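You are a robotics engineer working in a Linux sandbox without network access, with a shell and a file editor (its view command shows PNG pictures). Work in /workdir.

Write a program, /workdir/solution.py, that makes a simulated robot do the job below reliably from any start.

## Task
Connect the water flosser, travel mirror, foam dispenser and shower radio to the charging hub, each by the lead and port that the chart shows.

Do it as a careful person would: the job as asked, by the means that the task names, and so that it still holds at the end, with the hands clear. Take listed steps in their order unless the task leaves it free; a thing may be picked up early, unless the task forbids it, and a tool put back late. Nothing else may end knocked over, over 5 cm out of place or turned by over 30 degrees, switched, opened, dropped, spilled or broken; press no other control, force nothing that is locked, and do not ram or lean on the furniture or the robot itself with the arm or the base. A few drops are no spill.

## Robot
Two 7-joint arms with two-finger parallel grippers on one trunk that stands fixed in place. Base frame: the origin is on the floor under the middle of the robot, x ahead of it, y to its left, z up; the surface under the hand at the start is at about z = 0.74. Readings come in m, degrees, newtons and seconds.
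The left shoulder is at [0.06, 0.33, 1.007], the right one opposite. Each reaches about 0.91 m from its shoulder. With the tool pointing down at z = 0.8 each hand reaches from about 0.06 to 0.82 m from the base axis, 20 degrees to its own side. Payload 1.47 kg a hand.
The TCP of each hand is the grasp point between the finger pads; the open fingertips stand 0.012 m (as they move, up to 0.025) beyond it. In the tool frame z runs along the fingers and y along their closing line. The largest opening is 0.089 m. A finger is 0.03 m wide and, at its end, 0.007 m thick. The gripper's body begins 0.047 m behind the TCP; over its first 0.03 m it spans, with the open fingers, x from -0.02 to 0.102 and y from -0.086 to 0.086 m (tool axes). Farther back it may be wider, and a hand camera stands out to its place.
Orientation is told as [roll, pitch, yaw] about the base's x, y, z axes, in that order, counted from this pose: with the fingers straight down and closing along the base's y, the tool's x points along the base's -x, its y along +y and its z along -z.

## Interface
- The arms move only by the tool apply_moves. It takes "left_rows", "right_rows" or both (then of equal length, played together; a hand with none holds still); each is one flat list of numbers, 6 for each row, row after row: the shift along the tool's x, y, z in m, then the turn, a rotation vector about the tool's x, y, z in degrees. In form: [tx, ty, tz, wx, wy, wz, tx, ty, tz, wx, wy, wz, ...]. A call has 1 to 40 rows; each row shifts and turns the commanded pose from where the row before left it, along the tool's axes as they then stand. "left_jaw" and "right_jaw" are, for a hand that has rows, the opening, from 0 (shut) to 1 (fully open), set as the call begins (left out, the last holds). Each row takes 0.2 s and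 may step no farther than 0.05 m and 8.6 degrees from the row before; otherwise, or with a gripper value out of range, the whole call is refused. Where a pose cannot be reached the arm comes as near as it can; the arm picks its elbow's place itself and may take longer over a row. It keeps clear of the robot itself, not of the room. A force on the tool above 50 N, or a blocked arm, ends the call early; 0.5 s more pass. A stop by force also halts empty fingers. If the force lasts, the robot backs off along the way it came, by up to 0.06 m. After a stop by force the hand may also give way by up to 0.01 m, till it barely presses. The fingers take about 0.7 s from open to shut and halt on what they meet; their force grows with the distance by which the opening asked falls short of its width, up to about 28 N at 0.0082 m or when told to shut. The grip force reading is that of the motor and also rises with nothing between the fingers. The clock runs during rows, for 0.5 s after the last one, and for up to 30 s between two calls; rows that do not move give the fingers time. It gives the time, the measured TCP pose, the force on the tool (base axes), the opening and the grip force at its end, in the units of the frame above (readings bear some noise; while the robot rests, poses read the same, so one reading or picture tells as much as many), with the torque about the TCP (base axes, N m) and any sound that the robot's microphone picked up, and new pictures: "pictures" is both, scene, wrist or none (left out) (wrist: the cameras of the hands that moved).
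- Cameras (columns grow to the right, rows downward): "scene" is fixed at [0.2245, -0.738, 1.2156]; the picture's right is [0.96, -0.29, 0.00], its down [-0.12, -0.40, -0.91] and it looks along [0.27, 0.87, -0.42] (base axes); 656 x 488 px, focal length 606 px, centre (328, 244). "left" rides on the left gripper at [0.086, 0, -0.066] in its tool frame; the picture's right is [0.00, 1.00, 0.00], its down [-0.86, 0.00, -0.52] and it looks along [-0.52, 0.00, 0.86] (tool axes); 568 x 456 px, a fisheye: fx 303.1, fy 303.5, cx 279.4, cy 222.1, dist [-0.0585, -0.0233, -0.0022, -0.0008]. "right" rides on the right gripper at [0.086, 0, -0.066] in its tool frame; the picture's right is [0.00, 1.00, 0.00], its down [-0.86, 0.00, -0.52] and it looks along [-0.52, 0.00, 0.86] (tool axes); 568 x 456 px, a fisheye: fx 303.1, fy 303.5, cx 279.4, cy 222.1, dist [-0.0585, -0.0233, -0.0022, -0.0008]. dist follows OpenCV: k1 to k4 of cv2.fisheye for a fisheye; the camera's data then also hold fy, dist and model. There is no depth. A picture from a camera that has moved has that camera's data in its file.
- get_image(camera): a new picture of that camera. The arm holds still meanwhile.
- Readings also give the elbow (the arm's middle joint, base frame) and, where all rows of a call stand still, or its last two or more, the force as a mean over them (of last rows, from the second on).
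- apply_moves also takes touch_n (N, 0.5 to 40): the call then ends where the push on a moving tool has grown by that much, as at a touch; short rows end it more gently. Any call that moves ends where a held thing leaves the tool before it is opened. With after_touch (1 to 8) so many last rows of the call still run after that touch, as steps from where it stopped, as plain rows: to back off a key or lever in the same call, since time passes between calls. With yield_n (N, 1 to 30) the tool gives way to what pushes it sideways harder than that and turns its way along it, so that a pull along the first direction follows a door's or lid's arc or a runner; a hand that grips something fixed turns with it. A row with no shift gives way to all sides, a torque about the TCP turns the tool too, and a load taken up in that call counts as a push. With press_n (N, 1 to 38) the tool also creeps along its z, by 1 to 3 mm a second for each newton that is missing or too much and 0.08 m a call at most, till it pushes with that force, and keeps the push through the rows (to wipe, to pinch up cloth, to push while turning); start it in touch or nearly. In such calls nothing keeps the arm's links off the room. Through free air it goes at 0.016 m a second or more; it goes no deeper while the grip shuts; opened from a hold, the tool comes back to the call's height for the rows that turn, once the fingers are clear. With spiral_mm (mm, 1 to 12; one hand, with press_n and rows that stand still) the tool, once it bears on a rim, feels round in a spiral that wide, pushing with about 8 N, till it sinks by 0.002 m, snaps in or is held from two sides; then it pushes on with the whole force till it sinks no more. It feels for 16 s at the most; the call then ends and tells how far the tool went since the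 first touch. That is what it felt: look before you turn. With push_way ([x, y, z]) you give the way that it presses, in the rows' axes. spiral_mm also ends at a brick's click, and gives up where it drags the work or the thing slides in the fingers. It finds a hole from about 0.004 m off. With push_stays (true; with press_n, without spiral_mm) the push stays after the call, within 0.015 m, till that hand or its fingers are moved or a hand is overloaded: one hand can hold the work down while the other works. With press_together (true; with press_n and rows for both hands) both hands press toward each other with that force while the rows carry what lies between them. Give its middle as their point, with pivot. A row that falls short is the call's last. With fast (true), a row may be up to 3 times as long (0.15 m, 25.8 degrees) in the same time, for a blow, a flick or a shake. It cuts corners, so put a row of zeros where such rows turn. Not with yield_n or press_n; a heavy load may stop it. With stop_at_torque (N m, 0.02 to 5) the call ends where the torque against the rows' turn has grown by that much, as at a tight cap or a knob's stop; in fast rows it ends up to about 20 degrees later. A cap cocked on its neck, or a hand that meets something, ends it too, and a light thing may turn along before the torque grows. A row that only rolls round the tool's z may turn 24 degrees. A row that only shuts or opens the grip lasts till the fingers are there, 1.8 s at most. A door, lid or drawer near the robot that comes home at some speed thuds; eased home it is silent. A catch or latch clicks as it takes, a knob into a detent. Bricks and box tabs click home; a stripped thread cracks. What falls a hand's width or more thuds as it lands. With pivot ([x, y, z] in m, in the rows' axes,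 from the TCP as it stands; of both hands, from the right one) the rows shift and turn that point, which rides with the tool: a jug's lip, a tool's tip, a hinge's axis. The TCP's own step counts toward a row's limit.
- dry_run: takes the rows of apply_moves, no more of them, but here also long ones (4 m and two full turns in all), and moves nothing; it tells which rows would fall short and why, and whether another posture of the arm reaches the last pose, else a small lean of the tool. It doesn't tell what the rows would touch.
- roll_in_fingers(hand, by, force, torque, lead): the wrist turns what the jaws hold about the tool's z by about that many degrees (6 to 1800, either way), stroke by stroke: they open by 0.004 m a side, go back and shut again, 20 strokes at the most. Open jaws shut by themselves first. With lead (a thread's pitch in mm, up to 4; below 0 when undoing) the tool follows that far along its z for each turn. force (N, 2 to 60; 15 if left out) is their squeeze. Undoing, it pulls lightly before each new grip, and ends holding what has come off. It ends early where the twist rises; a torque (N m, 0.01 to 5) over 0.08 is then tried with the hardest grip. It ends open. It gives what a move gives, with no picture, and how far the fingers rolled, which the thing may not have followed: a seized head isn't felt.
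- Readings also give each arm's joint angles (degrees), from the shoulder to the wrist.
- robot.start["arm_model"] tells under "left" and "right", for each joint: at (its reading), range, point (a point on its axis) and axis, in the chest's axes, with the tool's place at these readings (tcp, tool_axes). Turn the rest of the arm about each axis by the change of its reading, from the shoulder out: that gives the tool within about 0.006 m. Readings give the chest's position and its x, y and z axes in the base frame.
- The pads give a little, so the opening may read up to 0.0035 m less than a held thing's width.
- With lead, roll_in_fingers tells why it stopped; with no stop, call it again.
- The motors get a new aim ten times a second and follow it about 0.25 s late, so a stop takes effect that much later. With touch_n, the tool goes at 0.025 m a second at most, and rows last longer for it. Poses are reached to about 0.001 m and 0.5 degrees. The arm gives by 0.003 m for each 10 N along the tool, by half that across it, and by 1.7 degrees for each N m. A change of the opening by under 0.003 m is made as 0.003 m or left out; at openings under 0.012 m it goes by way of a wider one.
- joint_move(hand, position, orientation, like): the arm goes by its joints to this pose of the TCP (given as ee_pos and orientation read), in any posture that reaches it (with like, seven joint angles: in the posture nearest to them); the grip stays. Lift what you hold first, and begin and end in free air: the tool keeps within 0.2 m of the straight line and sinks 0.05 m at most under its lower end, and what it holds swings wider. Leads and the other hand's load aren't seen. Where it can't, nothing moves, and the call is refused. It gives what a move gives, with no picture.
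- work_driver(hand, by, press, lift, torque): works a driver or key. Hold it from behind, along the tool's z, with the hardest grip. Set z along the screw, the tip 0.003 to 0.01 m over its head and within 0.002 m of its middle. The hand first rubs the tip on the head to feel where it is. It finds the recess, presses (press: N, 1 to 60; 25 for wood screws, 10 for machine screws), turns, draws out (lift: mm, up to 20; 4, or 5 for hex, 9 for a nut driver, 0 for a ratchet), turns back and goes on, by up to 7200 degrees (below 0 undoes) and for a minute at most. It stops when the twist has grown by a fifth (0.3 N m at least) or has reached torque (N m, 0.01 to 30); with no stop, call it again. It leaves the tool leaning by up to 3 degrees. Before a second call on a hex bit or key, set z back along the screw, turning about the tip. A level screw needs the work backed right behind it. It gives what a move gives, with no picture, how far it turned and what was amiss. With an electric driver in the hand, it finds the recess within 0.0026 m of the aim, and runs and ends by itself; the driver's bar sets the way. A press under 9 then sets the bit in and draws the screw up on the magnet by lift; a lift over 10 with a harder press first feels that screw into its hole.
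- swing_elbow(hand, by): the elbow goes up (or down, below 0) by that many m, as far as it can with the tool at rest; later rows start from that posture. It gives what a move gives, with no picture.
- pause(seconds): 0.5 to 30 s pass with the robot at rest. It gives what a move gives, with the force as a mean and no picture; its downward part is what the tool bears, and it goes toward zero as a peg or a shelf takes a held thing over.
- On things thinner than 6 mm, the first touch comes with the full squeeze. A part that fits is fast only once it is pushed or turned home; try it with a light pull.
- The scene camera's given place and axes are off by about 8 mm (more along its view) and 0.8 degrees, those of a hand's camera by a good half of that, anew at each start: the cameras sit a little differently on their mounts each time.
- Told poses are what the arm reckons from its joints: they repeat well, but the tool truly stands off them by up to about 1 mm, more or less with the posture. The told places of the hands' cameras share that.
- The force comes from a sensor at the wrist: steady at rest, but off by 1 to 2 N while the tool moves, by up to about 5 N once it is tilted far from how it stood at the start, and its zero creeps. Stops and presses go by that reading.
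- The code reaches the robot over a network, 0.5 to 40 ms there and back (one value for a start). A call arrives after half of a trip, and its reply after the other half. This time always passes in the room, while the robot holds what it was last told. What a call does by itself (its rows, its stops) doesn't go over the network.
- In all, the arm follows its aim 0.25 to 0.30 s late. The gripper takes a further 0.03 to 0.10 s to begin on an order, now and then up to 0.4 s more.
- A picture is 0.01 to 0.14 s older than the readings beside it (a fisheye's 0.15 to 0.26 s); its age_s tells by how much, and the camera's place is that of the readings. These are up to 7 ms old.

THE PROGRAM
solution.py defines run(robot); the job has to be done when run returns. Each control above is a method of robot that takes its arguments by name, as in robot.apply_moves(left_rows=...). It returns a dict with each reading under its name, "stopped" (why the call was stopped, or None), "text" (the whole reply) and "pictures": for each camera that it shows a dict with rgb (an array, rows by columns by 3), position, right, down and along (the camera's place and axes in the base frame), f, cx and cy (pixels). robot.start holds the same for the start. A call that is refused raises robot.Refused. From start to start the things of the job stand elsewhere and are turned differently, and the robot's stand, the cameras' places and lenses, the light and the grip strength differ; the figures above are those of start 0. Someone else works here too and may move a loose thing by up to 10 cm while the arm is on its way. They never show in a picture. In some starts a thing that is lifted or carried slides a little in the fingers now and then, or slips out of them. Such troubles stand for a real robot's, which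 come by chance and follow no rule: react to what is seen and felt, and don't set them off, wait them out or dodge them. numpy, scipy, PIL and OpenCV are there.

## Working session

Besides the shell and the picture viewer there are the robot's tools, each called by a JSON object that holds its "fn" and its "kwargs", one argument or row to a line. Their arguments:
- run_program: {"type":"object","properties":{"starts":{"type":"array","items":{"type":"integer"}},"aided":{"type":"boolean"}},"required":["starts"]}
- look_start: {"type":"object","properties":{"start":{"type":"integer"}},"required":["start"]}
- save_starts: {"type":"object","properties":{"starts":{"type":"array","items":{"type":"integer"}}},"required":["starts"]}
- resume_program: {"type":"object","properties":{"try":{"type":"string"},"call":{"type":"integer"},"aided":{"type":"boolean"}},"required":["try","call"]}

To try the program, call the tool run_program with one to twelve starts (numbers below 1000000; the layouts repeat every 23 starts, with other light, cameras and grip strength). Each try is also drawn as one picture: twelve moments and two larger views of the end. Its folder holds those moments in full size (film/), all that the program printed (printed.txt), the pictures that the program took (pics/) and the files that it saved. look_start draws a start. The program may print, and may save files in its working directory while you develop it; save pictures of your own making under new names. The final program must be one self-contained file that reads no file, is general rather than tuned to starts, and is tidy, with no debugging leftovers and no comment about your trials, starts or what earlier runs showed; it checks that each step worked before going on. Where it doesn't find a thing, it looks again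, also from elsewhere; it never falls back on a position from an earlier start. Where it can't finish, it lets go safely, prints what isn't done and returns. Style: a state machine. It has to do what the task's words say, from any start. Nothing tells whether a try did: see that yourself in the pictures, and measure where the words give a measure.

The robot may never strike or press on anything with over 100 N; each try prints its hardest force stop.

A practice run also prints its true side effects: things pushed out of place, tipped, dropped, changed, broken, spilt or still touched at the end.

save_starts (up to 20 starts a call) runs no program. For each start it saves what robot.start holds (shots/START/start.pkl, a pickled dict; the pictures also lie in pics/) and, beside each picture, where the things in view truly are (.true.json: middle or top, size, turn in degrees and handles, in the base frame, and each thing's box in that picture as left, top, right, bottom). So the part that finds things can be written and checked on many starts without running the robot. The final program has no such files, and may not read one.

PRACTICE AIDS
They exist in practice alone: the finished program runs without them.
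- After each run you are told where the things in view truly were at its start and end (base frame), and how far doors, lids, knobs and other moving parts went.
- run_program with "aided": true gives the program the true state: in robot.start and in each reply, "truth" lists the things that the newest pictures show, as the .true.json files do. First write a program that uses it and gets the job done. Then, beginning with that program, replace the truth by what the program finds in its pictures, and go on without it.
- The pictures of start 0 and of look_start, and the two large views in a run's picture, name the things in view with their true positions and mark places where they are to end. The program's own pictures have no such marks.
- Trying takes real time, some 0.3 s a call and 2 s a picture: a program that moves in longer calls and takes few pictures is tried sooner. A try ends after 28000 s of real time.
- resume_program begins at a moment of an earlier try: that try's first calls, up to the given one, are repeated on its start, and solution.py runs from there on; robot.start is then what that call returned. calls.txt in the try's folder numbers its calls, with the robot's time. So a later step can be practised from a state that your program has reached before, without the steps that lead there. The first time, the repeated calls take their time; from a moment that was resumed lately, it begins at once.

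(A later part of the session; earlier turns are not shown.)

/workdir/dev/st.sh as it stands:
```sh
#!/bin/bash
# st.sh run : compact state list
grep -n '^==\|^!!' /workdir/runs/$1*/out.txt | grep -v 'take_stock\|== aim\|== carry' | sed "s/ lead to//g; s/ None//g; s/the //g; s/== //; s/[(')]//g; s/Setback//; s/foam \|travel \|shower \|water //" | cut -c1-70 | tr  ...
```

{"fn": "run_program", "kwargs": {
  "starts": [82,83,84],
  "aided": true
}}

```text
start 82: the program ran to its end; ended at 2249 s after 1491 calls; force stops 0; side effects: none; picture: runs/016_start82/film.png
truly, at the start (base frame, m): blue lead middle [0.505, 0.017, 0.744]; blue flat plug middle [0.623, -0.024, 0.745], turned -85.0 degrees; blue round plug middle [0.612, 0.079, 0.746], turned -84.0 degrees; red lead middle [0.488, 0.16, 0.743]; red flat plug middle [0.613, 0.157, 0.745], turned -67.0 degrees; red round plug middle [0.571, 0.253, 0.746], turned -67.0 degrees; green lead middle [0.527, -0.018, 0.743]; green flat plug middle [0.646, 0.02, 0.745], turned -97.0 degrees; green round plug middle [0.632, -0.083, 0.746], turned -97.0 degrees; orange lead middle [0.552, -0.396, 0.743]; orange flat plug middle [0.652, -0.323, 0.745], turned -79.0 degrees; orange round plug middle [0.673, -0.425, 0.746], turned -79.0 degrees
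truly, at the end (base frame, m): blue lead middle [0.646, 0.103, 0.758]; blue flat plug middle [0.705, -0.062, 0.768], turned -90.0 degrees; blue round plug middle [0.706, 0.277, 0.768], turned -89.0 degrees; red lead middle [0.601, 0.077, 0.752]; red flat plug middle [0.724, 0.038, 0.747], turned -97.0 degrees; red round plug middle [0.703, 0.116, 0.767], turned -90.0 degrees; green lead middle [0.632, -0.108, 0.755]; green flat plug middle [0.705, -0.133, 0.768], turned -94.0 degrees; green round plug middle [0.705, -0.206, 0.767], turned -91.0 degrees; orange lead middle [0.605, -0.217, 0.754]; orange flat plug middle [0.705, -0.099, 0.768], turned -87.0 degrees; orange round plug middle [0.705, -0.335, 0.767], turned -92.0 degrees; shower radio middle [0.77, -0.335, 0.798], turned -90.0 degrees; water flosser middle [0.77, 0.277, 0.835], turned -90.0 degrees; foam dispenser middle [0.77, -0.206, 0.815], turned -90.0 degrees
Setback: dropped
Setback: dropped
Setback: the left arm was held up on its way
Setback: no plug that is still needed is in sight
Setback: no plug that is still needed is in sight
Not done: red lead to port 1.
tries [9, 3, 2, 3, 8, 2, 2, 3] setbacks 5 real 2423

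start 83: the program ran to its end; ended at 1699 s after 1208 calls; force stops 0; side effects: none; picture: runs/016_start83/film.png
truly, at the start (base frame, m): blue lead middle [0.379, 0.201, 0.743]; blue flat plug middle [0.478, 0.126, 0.745], turned -102.0 degrees; blue round plug middle [0.5, 0.227, 0.746], turned -102.0 degrees; red lead middle [0.375, 0.395, 0.743]; red flat plug middle [0.455, 0.299, 0.745], turned -115.0 degrees; red round plug middle [0.5, 0.393, 0.746], turned -115.0 degrees; green lead middle [0.404, -0.035, 0.743]; green flat plug middle [0.511, 0.028, 0.745], turned -84.0 degrees; green round plug middle [0.522, -0.075, 0.746], turned -84.0 degrees; orange lead middle [0.448, -0.188, 0.743]; orange flat plug middle [0.566, -0.148, 0.745], turned -96.0 degrees; orange round plug middle [0.555, -0.252, 0.746], turned -96.0 degrees; foam dispenser middle [0.648, -0.062, 0.815], turned -84.0 degrees; shower radio middle [0.669, -0.21, 0.798], turned -90.0 degrees; travel mirror middle [0.663, 0.277, 0.835], turned -88.0 degrees; charging hub middle [0.657, 0.103, 0.763], turned -96.0 degrees
truly, at the end (base frame, m): blue lead middle [0.379, 0.193, 0.743]; blue flat plug middle [0.479, 0.118, 0.745], turned -100.0 degrees; blue round plug middle [0.5, 0.227, 0.746], turned -102.0 degrees; red lead middle [0.462, 0.224, 0.743]; red flat plug middle [0.596, 0.141, 0.745], turned -97.0 degrees; red round plug middle [0.508, 0.384, 0.746], turned -34.0 degrees; green lead middle [0.478, 0.0, 0.747]; green flat plug middle [0.605, 0.029, 0.767], turned -91.0 degrees; green round plug middle [0.573, -0.055, 0.746], turned -90.0 degrees; orange lead middle [0.512, -0.073, 0.754]; orange flat plug middle [0.605, 0.063, 0.767],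 turned -86.0 degrees; orange round plug middle [0.604, -0.209, 0.768], turned -92.0 degrees; water flosser middle [0.67, 0.409, 0.835], turned -90.0 degrees; travel mirror middle [0.67, 0.276, 0.835], turned -90.0 degrees; shower radio middle [0.67, -0.209, 0.798], turned -90.0 degrees
Setback: dropped
Setback: the left arm was held up on its way
Setback: the left arm was held up on its way
Setback: the left arm was held up on its way
Setback: the left arm was held up on its way
Not done: red lead to port 1; red lead to the travel mirror; blue lead to port 2; blue lead to the water flosser; green lead to the foam dispenser.
tries [1, 0, 0, 0, 3, 1, 2, 2] setbacks 30 real 1546

start 84: the program ran to its end; ended at 2268 s after 1623 calls; force stops 0; side effects: none; picture: runs/016_start84/film.png
truly, at the start (base frame, m): blue lead middle [0.411, 0.01, 0.743]; blue flat plug middle [0.534, -0.007, 0.745], turned -73.0 degrees; blue round plug middle [0.504, 0.093, 0.746], turned -73.0 degrees; red lead middle [0.42, 0.154, 0.743]; red flat plug middle [0.544, 0.136, 0.745], turned -74.0 degrees; red round plug middle [0.514, 0.236, 0.746], turned -74.0 degrees; green lead middle [0.419, -0.147, 0.743]; green flat plug middle [0.539, -0.115, 0.745], turned -100.0 degrees; green round plug middle [0.522, -0.218, 0.746], turned -100.0 degrees; orange lead middle [0.334, -0.341, 0.741]; orange flat plug middle [0.412, -0.244, 0.745], turned -64.0 degrees; orange round plug middle [0.459, -0.337, 0.746], turned -64.0 degrees; foam dispenser middle [0.655, -0.204, 0.815], turned -84.0 degrees; travel mirror middle [0.66, 0.13, 0.835], turned -80.0 degrees; shower radio middle [0.659, -0.332, 0.798], turned -85.0 degrees; water flosser middle [0.645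, 0.262, 0.835], turned -91.0 degrees
truly, at the end (base frame, m): blue lead middle [0.409, 0.001, 0.743]; blue flat plug middle [0.532, -0.038, 0.745], turned -80.0 degrees; blue round plug middle [0.504, 0.093, 0.746], turned -73.0 degrees; red lead middle [0.469, 0.073, 0.748]; red flat plug middle [0.601, -0.012, 0.766], turned -93.0 degrees; red round plug middle [0.518, 0.232, 0.746], turned -39.0 degrees; green lead middle [0.486, -0.169, 0.747]; green flat plug middle [0.605, -0.121, 0.767], turned -90.0 degrees; green round plug middle [0.59, -0.223, 0.746], turned -87.0 degrees; orange lead middle [0.506, -0.209, 0.754]; orange flat plug middle [0.604, -0.085, 0.767], turned -88.0 degrees; orange round plug middle [0.604, -0.333, 0.767], turned -92.0 degrees; shower radio middle [0.67, -0.334, 0.798], turned -90.0 degrees; water flosser middle [0.67, 0.262, 0.835], turned -90.0 degrees; foam dispenser middle [0.664, -0.215, 0.815], turned -90.0 degrees; travel mirror middle [0.67, 0.129, 0.835], turned -90.0 degrees
Setback: dropped
Setback: dropped
Setback: the right arm was held up on its way
Setback: the right arm was held up on its way
Setback: the right arm was held up on its way
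Not done: red lead to port 1; red lead to the travel mirror; blue lead to port 2; blue lead to the water flosser; green lead to the foam dispenser.
tries [8, 0, 0, 0, 2, 2, 3, 3] setbacks 30 real 2135
```

```bash
cd /workdir/dev; cp sol_015_dev.py ../solution.py; cat > st2.sh <<'EOF'
#!/bin/bash
./st.sh $1 | sed 's/^.*read_chart;//; s/, \([0-9]\), [0-9]/\1/g; s/!! inject /INJ /g; s/grasp /G /g; s/insert /I /g; s/recheck /R /g; s/push_home /P /g; s/lay_down /L /g; s/port //g; s/"//g; s/arm was held up on its way/held/g' | cut -c1-${2:-2500}
EOF
chmod +x st2.sh; ./st2.sh 016_start83 1000; ./st2.sh 016_start84 1500; ./st2.sh 016_start82 2300
```

```text
39:seat;53:seat;68:seat;83:seat;98:seat;127:G green 41;145:I green 41;146:INJ dz, -0.004;182:R green 41;205:G green 42;223:I green 42;249:G green dispenser1;267:I green dispenser1;268:INJ dy, 0.004;305:R green dispenser1;314:seat green dispenser1;362:P green dispenser2;398:G orange 31;412:INJ drop, 0.6;417:!! dropped;418:L orange 31, 11, lift;435:G orange 32;453:I orange 32;488:G orange radio1;506:I orange radio1;507:INJ dz, 0.004;529:G blue 20;542:L blue 20, 11, lift;566:G red 11;585:I red 11;586:INJ dy, -0.009;621:R red 11;639:R orange 32;648:seat orange 32;672:P orange 33;701:R green dispenser2;710:seat green dispenser2;730:!! left held;731:seat green dispenser2;751:!! left held;752:seat green dispenser2;772:!! left held;773:seat green dispenser2;793:!! left held;794:seat green dispenser2;814:!! left held;815:seat green dispenser2;835:!! left held;836:seat green dispenser2;856:!! left held;857:seat green dispenser2;877:!! left held;878:seat green dispenser2;898:!! left held;899:seat
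39:seat;53:seat;68:seat;84:seat;99:seat;131:G green 41;145:INJ drop, 1.0;150:!! dropped;151:L green 41, 11, lift;171:G green 42;189:I green 42;218:G green dispenser1;236:I green dispenser1;237:INJ dz, -0.008;273:R green dispenser1;282:seat green dispenser1;330:P green dispenser2;368:G orange 31;387:I orange 31;388:INJ dy, 0.004;425:R orange 31;443:R green 42;452:seat green 42;476:P green 43;504:R green dispenser2;513:seat green dispenser2;561:P green dispenser3;594:G orange 32;612:I orange 32;648:G orange radio1;652:INJ hold, 0.008;667:I orange radio1;700:R orange radio1;718:P orange radio2;740:G blue 20;753:L blue 20, 11, lift;776:G red 11;790:INJ drop, 0.3;795:!! dropped;796:L red 11, 11, lift;813:G red 12;831:I red 12;868:R red 12;877:seat red 12;901:P red 13;929:R red 13;947:P red 14;975:R red 14;993:P red 15;1020:R red 15;1038:P red 16;1066:R red 16;1084:P red 17;1112:R red 17;1130:P red 18;1158:R red 18;1176:R green dispenser3;1185:seat green dispenser3;1205:!! right held;1206:seat green dispenser3;1226:!! right held;1227:seat green dispenser3;1247:!! right held;1248:seat green dispenser3;1268:!! right held;1269:seat green dispenser3;1289:!! right held;1290:seat green dispenser3;1310:!! right held;1311:seat green dispenser3;1331:!! right held;1332:seat green dispenser3;1352:!! right held;1353:seat green dispenser3;1373:!! right held;1374:seat green dispenser3;1394:!! right held;1395:seat green dispenser3;1415:!! right held;1416:seat green dispenser3;1436:!! right held;1
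39:seat;53:seat;68:seat;83:seat;98:seat;123:G green dispenser0;136:L green dispenser0, 11, lift;157:G green 41;176:I green 41;177:INJ dy, 0.003;214:G green dispenser1;228:INJ drop, 1.0;233:!! dropped;234:L green dispenser1, 11, lift;255:G green dispenser2;273:I green dispenser2;302:G orange 31;321:I orange 31;322:INJ dy, 0.008;357:R orange 31;375:R green 41;384:seat green 41;408:P green 42;441:G orange 32;459:I orange 32;493:R orange 32;502:seat orange 32;526:P orange 33;553:R orange 33;571:P orange 34;598:R orange 34;616:P orange 35;643:R orange 35;661:P orange 36;701:G orange radio1;719:I orange radio1;720:INJ dz, -0.005;749:R orange radio1;758:seat orange radio1;806:P orange radio2;834:G blue 20;847:L blue 20, 11, lift;870:G red 11;889:I red 11;890:INJ dz, -0.005;925:R red 11;943:R orange 36;952:seat orange 36;976:P orange 37;1003:R green dispenser2;1012:seat green dispenser2;1039:P green dispenser3;1072:G blue 21;1090:I blue 21;1091:INJ dy, 0.012;1126:R blue 21;1144:R orange 37;1153:seat orange 37;1177:P orange 38;1209:G blue 22;1227:I blue 22;1259:G blue flosser1;1273:INJ drop, 1.0;1279:!! dropped;1280:L blue flosser1, 11, lift;1301:G blue flosser2;1316:!! left held;1317:L blue flosser2, 11, lift;1341:G blue flosser3;1359:I blue flosser3;1393:G red mirror1;1397:INJ hold, 0.008;1413:I red mirror1;1446:R red mirror1;1455:seat red mirror1;1479:P red mirror2;1506:R red mirror2;1524:P red mirror3;1575:!! no plug that is still needed is in sight;1609:!! no plug that is still needed is in sight;1619:finish green dispenser3;
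```

```bash
cd /workdir; ls; ls dev; wc -l dev/p1_base.py dev/p2_see.py dev/p3_job.py; cat dev/build.sh; cat dev/inject.py
```

```text
__pycache__
dev
pics
runs
shots
solution.py
start0
a.png
aided008.py
avg.py
avg_dev.npy
avg_hub.npy
b.png
build.sh
cal2.py
cal3.py
cam0.py
collect1.py
ends.py
f1.py
f2.py
f3.py
fcal.py
fingerP.pkl
harness.py
ik.py
inject.py
kin.py
lib0.py
logs.py
m2.py
mont.py
mounts.pkl
out.png
p1_base.py
p2_see.py
p2_v1.py
p3_015.py
p3_job.py
p3_v1.py
scene0.png
scene1.png
scene2.png
scene3.png
seq.py
sol_015_dev.py
st.sh
st2.sh
t1.py
t2.py
t3.py
t4.py
tb.py
tdet.py
tface.py
tgrasp.py
thold.py
tloop.py
tmap.py
tplug.py
truth.py
view.py
vl.py
w0.png
z.png
  246 dev/p1_base.py
  373 dev/p2_see.py
  719 dev/p3_job.py
 1338 total
#!/bin/bash
# build.sh [dev]
cd /workdir/dev
if [ "$1" = dev ]; then cat p1_base.py p2_see.py p3_job.py harness.py > ../solution.py; else cat p1_base.py p2_see.py p3_job.py > ../solution.py; fi
python -m py_compile ../solution.py && wc -l ../solution.py

# ---- fault injection (development only)
PLANS = [[('dz', -0.004), ('dy', 0.004), ('drop', 0.6), ('dz', 0.004), ('dy', -0.009), ('drop', 1.0), ('hold', 0.008), ('dy', -0.004)],
         [('drop', 1.0), ('dz', -0.008), ('dy', 0.004), ('hold', 0.008), ('drop', 0.3), ('dz', -0.003), ('dz', 0.009), ('drop', 1.0)],
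         [('dy', 0.003), ('drop', 1.0), ('dy', 0.008), ('dz', -0.005), ('dz', -0.005), ('dy', 0.012), ('drop', 1.0), ('hold', 0.008)]]
_carry, _hold, _insert = Job.carry, Job.best_hold, Job.insert
def fault(job):
    if not hasattr(job, 'faults'): job.faults = {}; job.plan_ = list(PLANS[int(os.getcwd()[-1]) % 3 if os.getcwd()[-1].isdigit() else int(job.robot.start['left_ee_pos'][0] * 1e4) % 3])
    if job.connection not in job.faults: job.faults[job.connection] = job.plan_.pop(0)
    return job.faults[job.connection]
def used(job):
    print('!! inject', job.faults[job.connection], file=job.robot.out, flush=True); job.faults[job.connection] = ('', 0)
def best_hold(job, yaw, opening):
    h, p = _hold(job, yaw, opening)
    if job.bound_for_socket and h in GOOD_HOLDS and fault(job)[0] == 'hold':
        p = p + fault(job)[1] * ahead(yaw); used(job); job.blind = True
    return h, p
_well = Job.holds_well
def holds_well(job): return _well(job) or getattr(job, 'blind', False)
def carry(job):
    k, v = fault(job); arm = job.arm
    if k == 'drop':
        used(job); pl = job.plugged(job.connection); top = at_height(arm.tcp, job.grasp_z + 0.05); end = at_height(pl.shifted(-0.043).middle, top[2])
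        arm.move((top, arm.tool), (top + v * (end - top), leaning(arm.yaw * (1 - v))), step=0.005, touch_n=5)
        arm.rest(0.03, 3); arm.shift(0.02 * Z); arm.rest(0.0, 3)
        raise Setback('dropped')
    return _carry(job)
def insert(job):
    k, v = fault(job); arm = job.arm; job.blind = False
    if k in ('dy', 'dz'): used(job); arm.settle(arm.tcp + v * (Y if k == 'dy' else Z), arm.tool)
    return _insert(job)
Job.carry, Job.best_hold, Job.insert, Job.holds_well = carry, best_hold, insert, holds_well
```

```bash
cd /workdir; cat dev/p1_base.py
```

```text
"""Connects four devices to a charging hub, each by the lead and port that the chart shows.

The hand cameras are first calibrated on their own fingers. The hub and the devices are then
found, the chart is read, and each of them is pushed back against the rail, which holds it
while a plug goes in. One plug after the other is picked up and pushed home till it clicks.
Lengths are in metres, angles in degrees, forces in newtons.
"""
from dataclasses import dataclass, replace
from enum import Enum, auto
from itertools import permutations, product

import cv2
import numpy as np
from scipy import ndimage
from scipy.optimize import least_squares
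from scipy.spatial.transform import Rotation

X, Y, Z = np.eye(3)
SIDE = {"left": 1, "right": -1}
FULL_OPENING = 0.089

TABLE = 0.74
SOCKET_HEIGHT = 0.028
HUB = "charging hub"
PORT_OFFSETS = {1: 0.054, 2: 0.018, 3: -0.018, 4: -0.054}

BODY_LENGTH = 0.028
BODY_WIDTH = {"flat": 0.017, "round": 0.013}
BODY_HEIGHT = {"flat": 0.010, "round": 0.012}
BEVEL = {"flat": 0.0015, "round": 0.0020}
TIP_LENGTH = {"flat": 0.009, "round": 0.010}

# Colours as log-chroma (red against cyan, green against blue), counted from white.
LEAD_COLOURS = {"red": (0.87, 0.02), "orange": (0.85, 0.65), "green": (-0.37, 0.39), "blue": (-0.72, -0.43)}
DEVICE_COLOURS = {"water flosser": (0.0, 0.0), "travel mirror": (0.17, -0.03),
                  "foam dispenser": (-0.07, 0.09), "shower radio": (0.42, 0.55)}


# ------------------------------------------------------------------ geometry

def attitude(roll=0.0, pitch=0.0, yaw=0.0):
    """The tool's axes for an orientation as the robot tells it."""
    return Rotation.from_euler("xyz", [roll, pitch, yaw], degrees=True).as_matrix() @ np.diag([-1.0, 1.0, -1.0])


def frame(yaw, pitch=0.0):
    """Columns: ahead, left and up of something that heads `yaw` and dips its nose by `pitch`."""
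    return Rotation.from_euler("yz", [pitch, yaw], degrees=True).as_matrix()


def ahead(yaw):
    return frame(yaw)[:, 0]


def leftward(yaw):
    return frame(yaw)[:, 1]


def wrapped(angle):
    return (angle + 180.0) % 360.0 - 180.0


def at_height(point, z):
    return np.array([point[0], point[1], z])


def box(*spans):
    """The corners of a box, from its span along each axis."""
    return np.array(list(product(*spans)), float)


def grid(origin, column_step, row_step, columns, rows):
    return origin + np.arange(columns)[None, :, None] * column_step + np.arange(rows)[:, None, None] * row_step


def peak_offset(before, at, after):
    """Where the parabola through three samples has its top, counted from the middle one."""
    return np.clip(0.5 * (before - after) / np.minimum(before - 2 * at + after, -1e-9), -1, 1)


# ------------------------------------------------------------------ pictures

def chroma(rgb):
    log = np.log(np.asarray(rgb, np.float32) + 4)
    red, green, blue = log[..., 0], log[..., 1], log[..., 2]
    return np.stack([(2 * red - green - blue) / 6 ** 0.5, (green - blue) / 2 ** 0.5], -1)


class View:
    """A picture from a hand's fisheye camera, with the pose and opening of that hand."""

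    def __init__(self, picture, tcp, tool, opening, mount=np.zeros(6)):
        self.picture, self.tcp, self.tool, self.opening = picture, tcp, tool, opening
        self.rgb = np.asarray(picture["rgb"], np.float32)
        told = Rotation.from_matrix(np.array([picture["right"], picture["down"], picture["along"]]).T)
        self.place = np.array(picture["position"]) + told.apply(mount[:3])
        self.axes = (told * Rotation.from_rotvec(mount[3:6])).as_matrix()
        self.focal = np.array([picture["f"], picture.get("fy", picture["f"])])
        self.centre = np.array([picture["cx"], picture["cy"]])
        self.lens = np.r_[np.array(picture["dist"])[::-1], 1.0]

    def remounted(self, mount):
        return View({**self.picture, "rgb": self.rgb}, self.tcp, self.tool, self.opening, mount)

    def project(self, points):
        local = (points - self.place) @ self.axes
        radius = np.hypot(local[..., 0], local[..., 1]) + 1e-12
        angle = np.minimum(np.arctan2(radius, local[..., 2]), 1.3)
        bent = angle * np.polyval(self.lens, angle * angle)
        return local[..., :2] * (bent / radius)[..., None] * self.focal + self.centre

    def sample(self, image, points, outside=0):
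        """The image's values at a two-dimensional array of points in the room."""
        pixels = self.project(points).astype(np.float32)
        return cv2.remap(image, pixels[..., 0], pixels[..., 1], cv2.INTER_LINEAR, borderValue=outside)

    def lowered_to(self, point, z):
        """The point at height z that lies on the same line of sight."""
        return self.place + (point - self.place) * (z - self.place[2]) / (point[2] - self.place[2])

    def outline(self, corners):
        """The mask of what a convex solid covers in the picture."""
        mask = np.zeros(self.rgb.shape[:2], np.uint8)
        hull = cv2.convexHull(np.round(self.project(corners) * 16).astype(np.int32))
        cv2.fillConvexPoly(mask, hull, 1, shift=4)
        return mask > 0

    def clear(self):
        """The mask of pixels inside the lens's circle that the gripper does not cover."""
        rows, columns = np.indices(self.rgb.shape[:2])
        mask = np.hypot(columns - self.centre[0], rows - self.centre[1]) < 0.96 * self.focal[0]
        half, tip = self.opening / 2, fingertip(self.opening)
        parts = [box((-0.016, 0.017), (half - 0.0005, half + 0.008), (tip - 0.040, tip + 0.002)),
                 box((-0.008, 0.008), (half, half + 0.015), (tip - 0.040, tip - 0.006)),
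                 box((-0.010, 0.010), (half, half + 0.022), (-0.047, tip - 0.032)),
                 box((-0.012, 0.006), (half, half + 0.058), (-0.047, -0.032)),
                 box((-0.020, 0.020), (0.0, 0.060), (-0.070, -0.045))]
        for part, side in product(parts, (1, -1)):
            mask &= ~self.outline(self.tcp + part * [1, side, 1] @ self.tool.T)
        return mask


class Scene:
    """A view's colours, balanced on the bare table, and how much each pixel looks like each lead."""

    def __init__(self, view):
        self.view = view
        self.clear = view.clear()
        smooth = cv2.GaussianBlur(view.rgb, (0, 0), 0.7)
        upper = slice(None, int(0.8 * view.centre[1]))
        self.white = np.median(smooth[upper][self.clear[upper]], axis=0)
        self.chroma = chroma(smooth) - chroma(self.white)
        references = np.array([*LEAD_COLOURS.values(), DEVICE_COLOURS["shower radio"]], np.float32)
        lengths = np.linalg.norm(references, axis=1)
        along = self.chroma @ (references / lengths[:, None]).T
        hue, strength = along.argmax(-1), np.linalg.norm(self.chroma, axis=-1)
        pure = (along.max(-1) > 0.92 * strength) & self.clear
        self.leads = {colour: np.clip((along[..., k] / lengths[k] - 0.25) / 0.4, 0, 1) * (pure & (hue == k))
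                      for k, colour in enumerate(LEAD_COLOURS)}
        self.possible = np.dstack([(strength > 0.08) & (hue == k) | (strength > 0.2) & ~pure | ~self.clear
                                   for k in range(len(LEAD_COLOURS))])

    def hidden(self, colour):
        """The mask of pixels in which a lead of another colour may hide this one."""
        others = sum(share for name, share in self.leads.items() if name != colour)
        return ndimage.binary_dilation(others > 0.3, iterations=2) & (self.leads[colour] < 0.5)


# ------------------------------------------------------------------ the camera's place on its mount

def fingertip(opening):
    """How far beyond the TCP the fingers' outline ends."""
    return np.interp(opening, [0.036, 0.06, FULL_OPENING], [0.02171, 0.018, 0.00954])


def finger_edges(view):
    """Points on the fingers' outline, and at each the outward normal in the picture."""
    half, tip = view.opening / 2, fingertip(view.opening)
    edges = [([0.01555, 0.003, 0.0], [0.01555, 0.0058, 0.0], Z, 5),
             ([0.01555, 0.00686, -0.002], [0.01555, 0.00686, -0.013], Y, 10),
             ([0.011, 0.0, 0.00116], [-0.011, 0.0, 0.00116], Z, 16),
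             ([-0.0149, 0.0, -0.005], [-0.0149, 0.0, -0.033], -X, 20)]
    if view.opening < 0.06:
        edges += [([0.0069, 0.01319, -0.01133], [0.0069, 0.01319, -0.02433], Y, 10),
                  ([0.0069, 0.01219, -0.00833], [0.0069, 0.01119, -0.00833], Z, 2)]
    local = []
    for (start, end, outward, count), side in product(edges, (1, -1)):
        points = np.linspace(start, end, count) + [0.0, half, tip]
        step = 0.01 * np.subtract(end, start)
        local.append(np.stack([points, points + step, points + 1e-4 * outward]) * [1, side, 1])
    room = view.tcp + np.concatenate(local, axis=1) @ view.tool.T
    pixels, further, outside = view.project(room)
    normals = (further - pixels)[:, ::-1] * [-1, 1]
    normals *= (np.sign(np.sum(normals * (outside - pixels), 1)) / np.linalg.norm(normals, axis=1))[:, None]
    return room[0], normals


def brightness_at(image, pixels, order=1):
    return ndimage.map_coordinates(image, [pixels[..., 1], pixels[..., 0]], order=order)


def rough_mount(views):
    """The shift of the camera at which the fingers' outline best parts dark from bright."""
    prepared = [(view, ndimage.gaussian_filter(view.rgb.mean(2), 1.5), *finger_edges(view)) for view in views]

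    def contrast(shift):
        total = 0.0
        for view, grey, points, normals in prepared:
            pixels = view.project(points - view.axes @ shift)
            total += np.mean(brightness_at(grey, pixels + 3 * normals) - brightness_at(grey, pixels - 3 * normals))
        return total

    shift = np.zeros(3)
    for step, count in ((0.003, 4), (0.001, 2)):
        steps = range(-count, count + 1)
        shift = max((shift + step * np.array([i, j, 1.5 * k]) for i, j, k in product(steps, repeat=3)), key=contrast)
    return np.r_[shift, 0.0, 0.0, 0.0]


def seen_edges(view, reach):
    """The fingers' outline points, where the picture shows them, their normals, and which are distinct."""
    points, normals = finger_edges(view)
    pixels = view.project(points)
    steps = np.arange(-reach, reach + 0.01, 0.25)
    grey = ndimage.gaussian_filter(view.rgb.mean(2), 0.8)
    slope = np.gradient(brightness_at(grey, pixels[:, None] + steps[None, :, None] * normals[:, None], 3), axis=1)
    best, each = np.clip(slope.argmax(1), 1, len(steps) - 2), np.arange(len(points))
    offset = steps[best] + 0.25 * peak_offset(slope[each, best - 1], slope[each, best], slope[each, best + 1])
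    return points, pixels + offset[:, None] * normals, normals, slope[each, best] > 0.4 * np.median(slope[each, best])


def calibrate(views):
    """The camera's shift and turn on its mount, and the median miss of the fingers' outline in pixels."""
    spread = np.r_[0.003, 0.003, 0.007, np.radians([0.3, 0.3, 0.3]), 0.3]
    state = np.r_[rough_mount(views), 0.0]
    for reach in (4, 2, 2):
        seen = [seen_edges(view.remounted(state), reach) for view in views]

        def misses(guess):
            return np.concatenate([(np.sum((view.remounted(guess).project(points) - found) * normals, 1)
                                    + guess[6])[distinct]
                                   for view, (points, found, normals, distinct) in zip(views, seen)])

        state = least_squares(lambda guess: np.r_[misses(guess) / 0.3, guess / spread], state,
                              loss="soft_l1", x_scale=spread).x
    return state[:6], np.median(np.abs(misses(state)))
```

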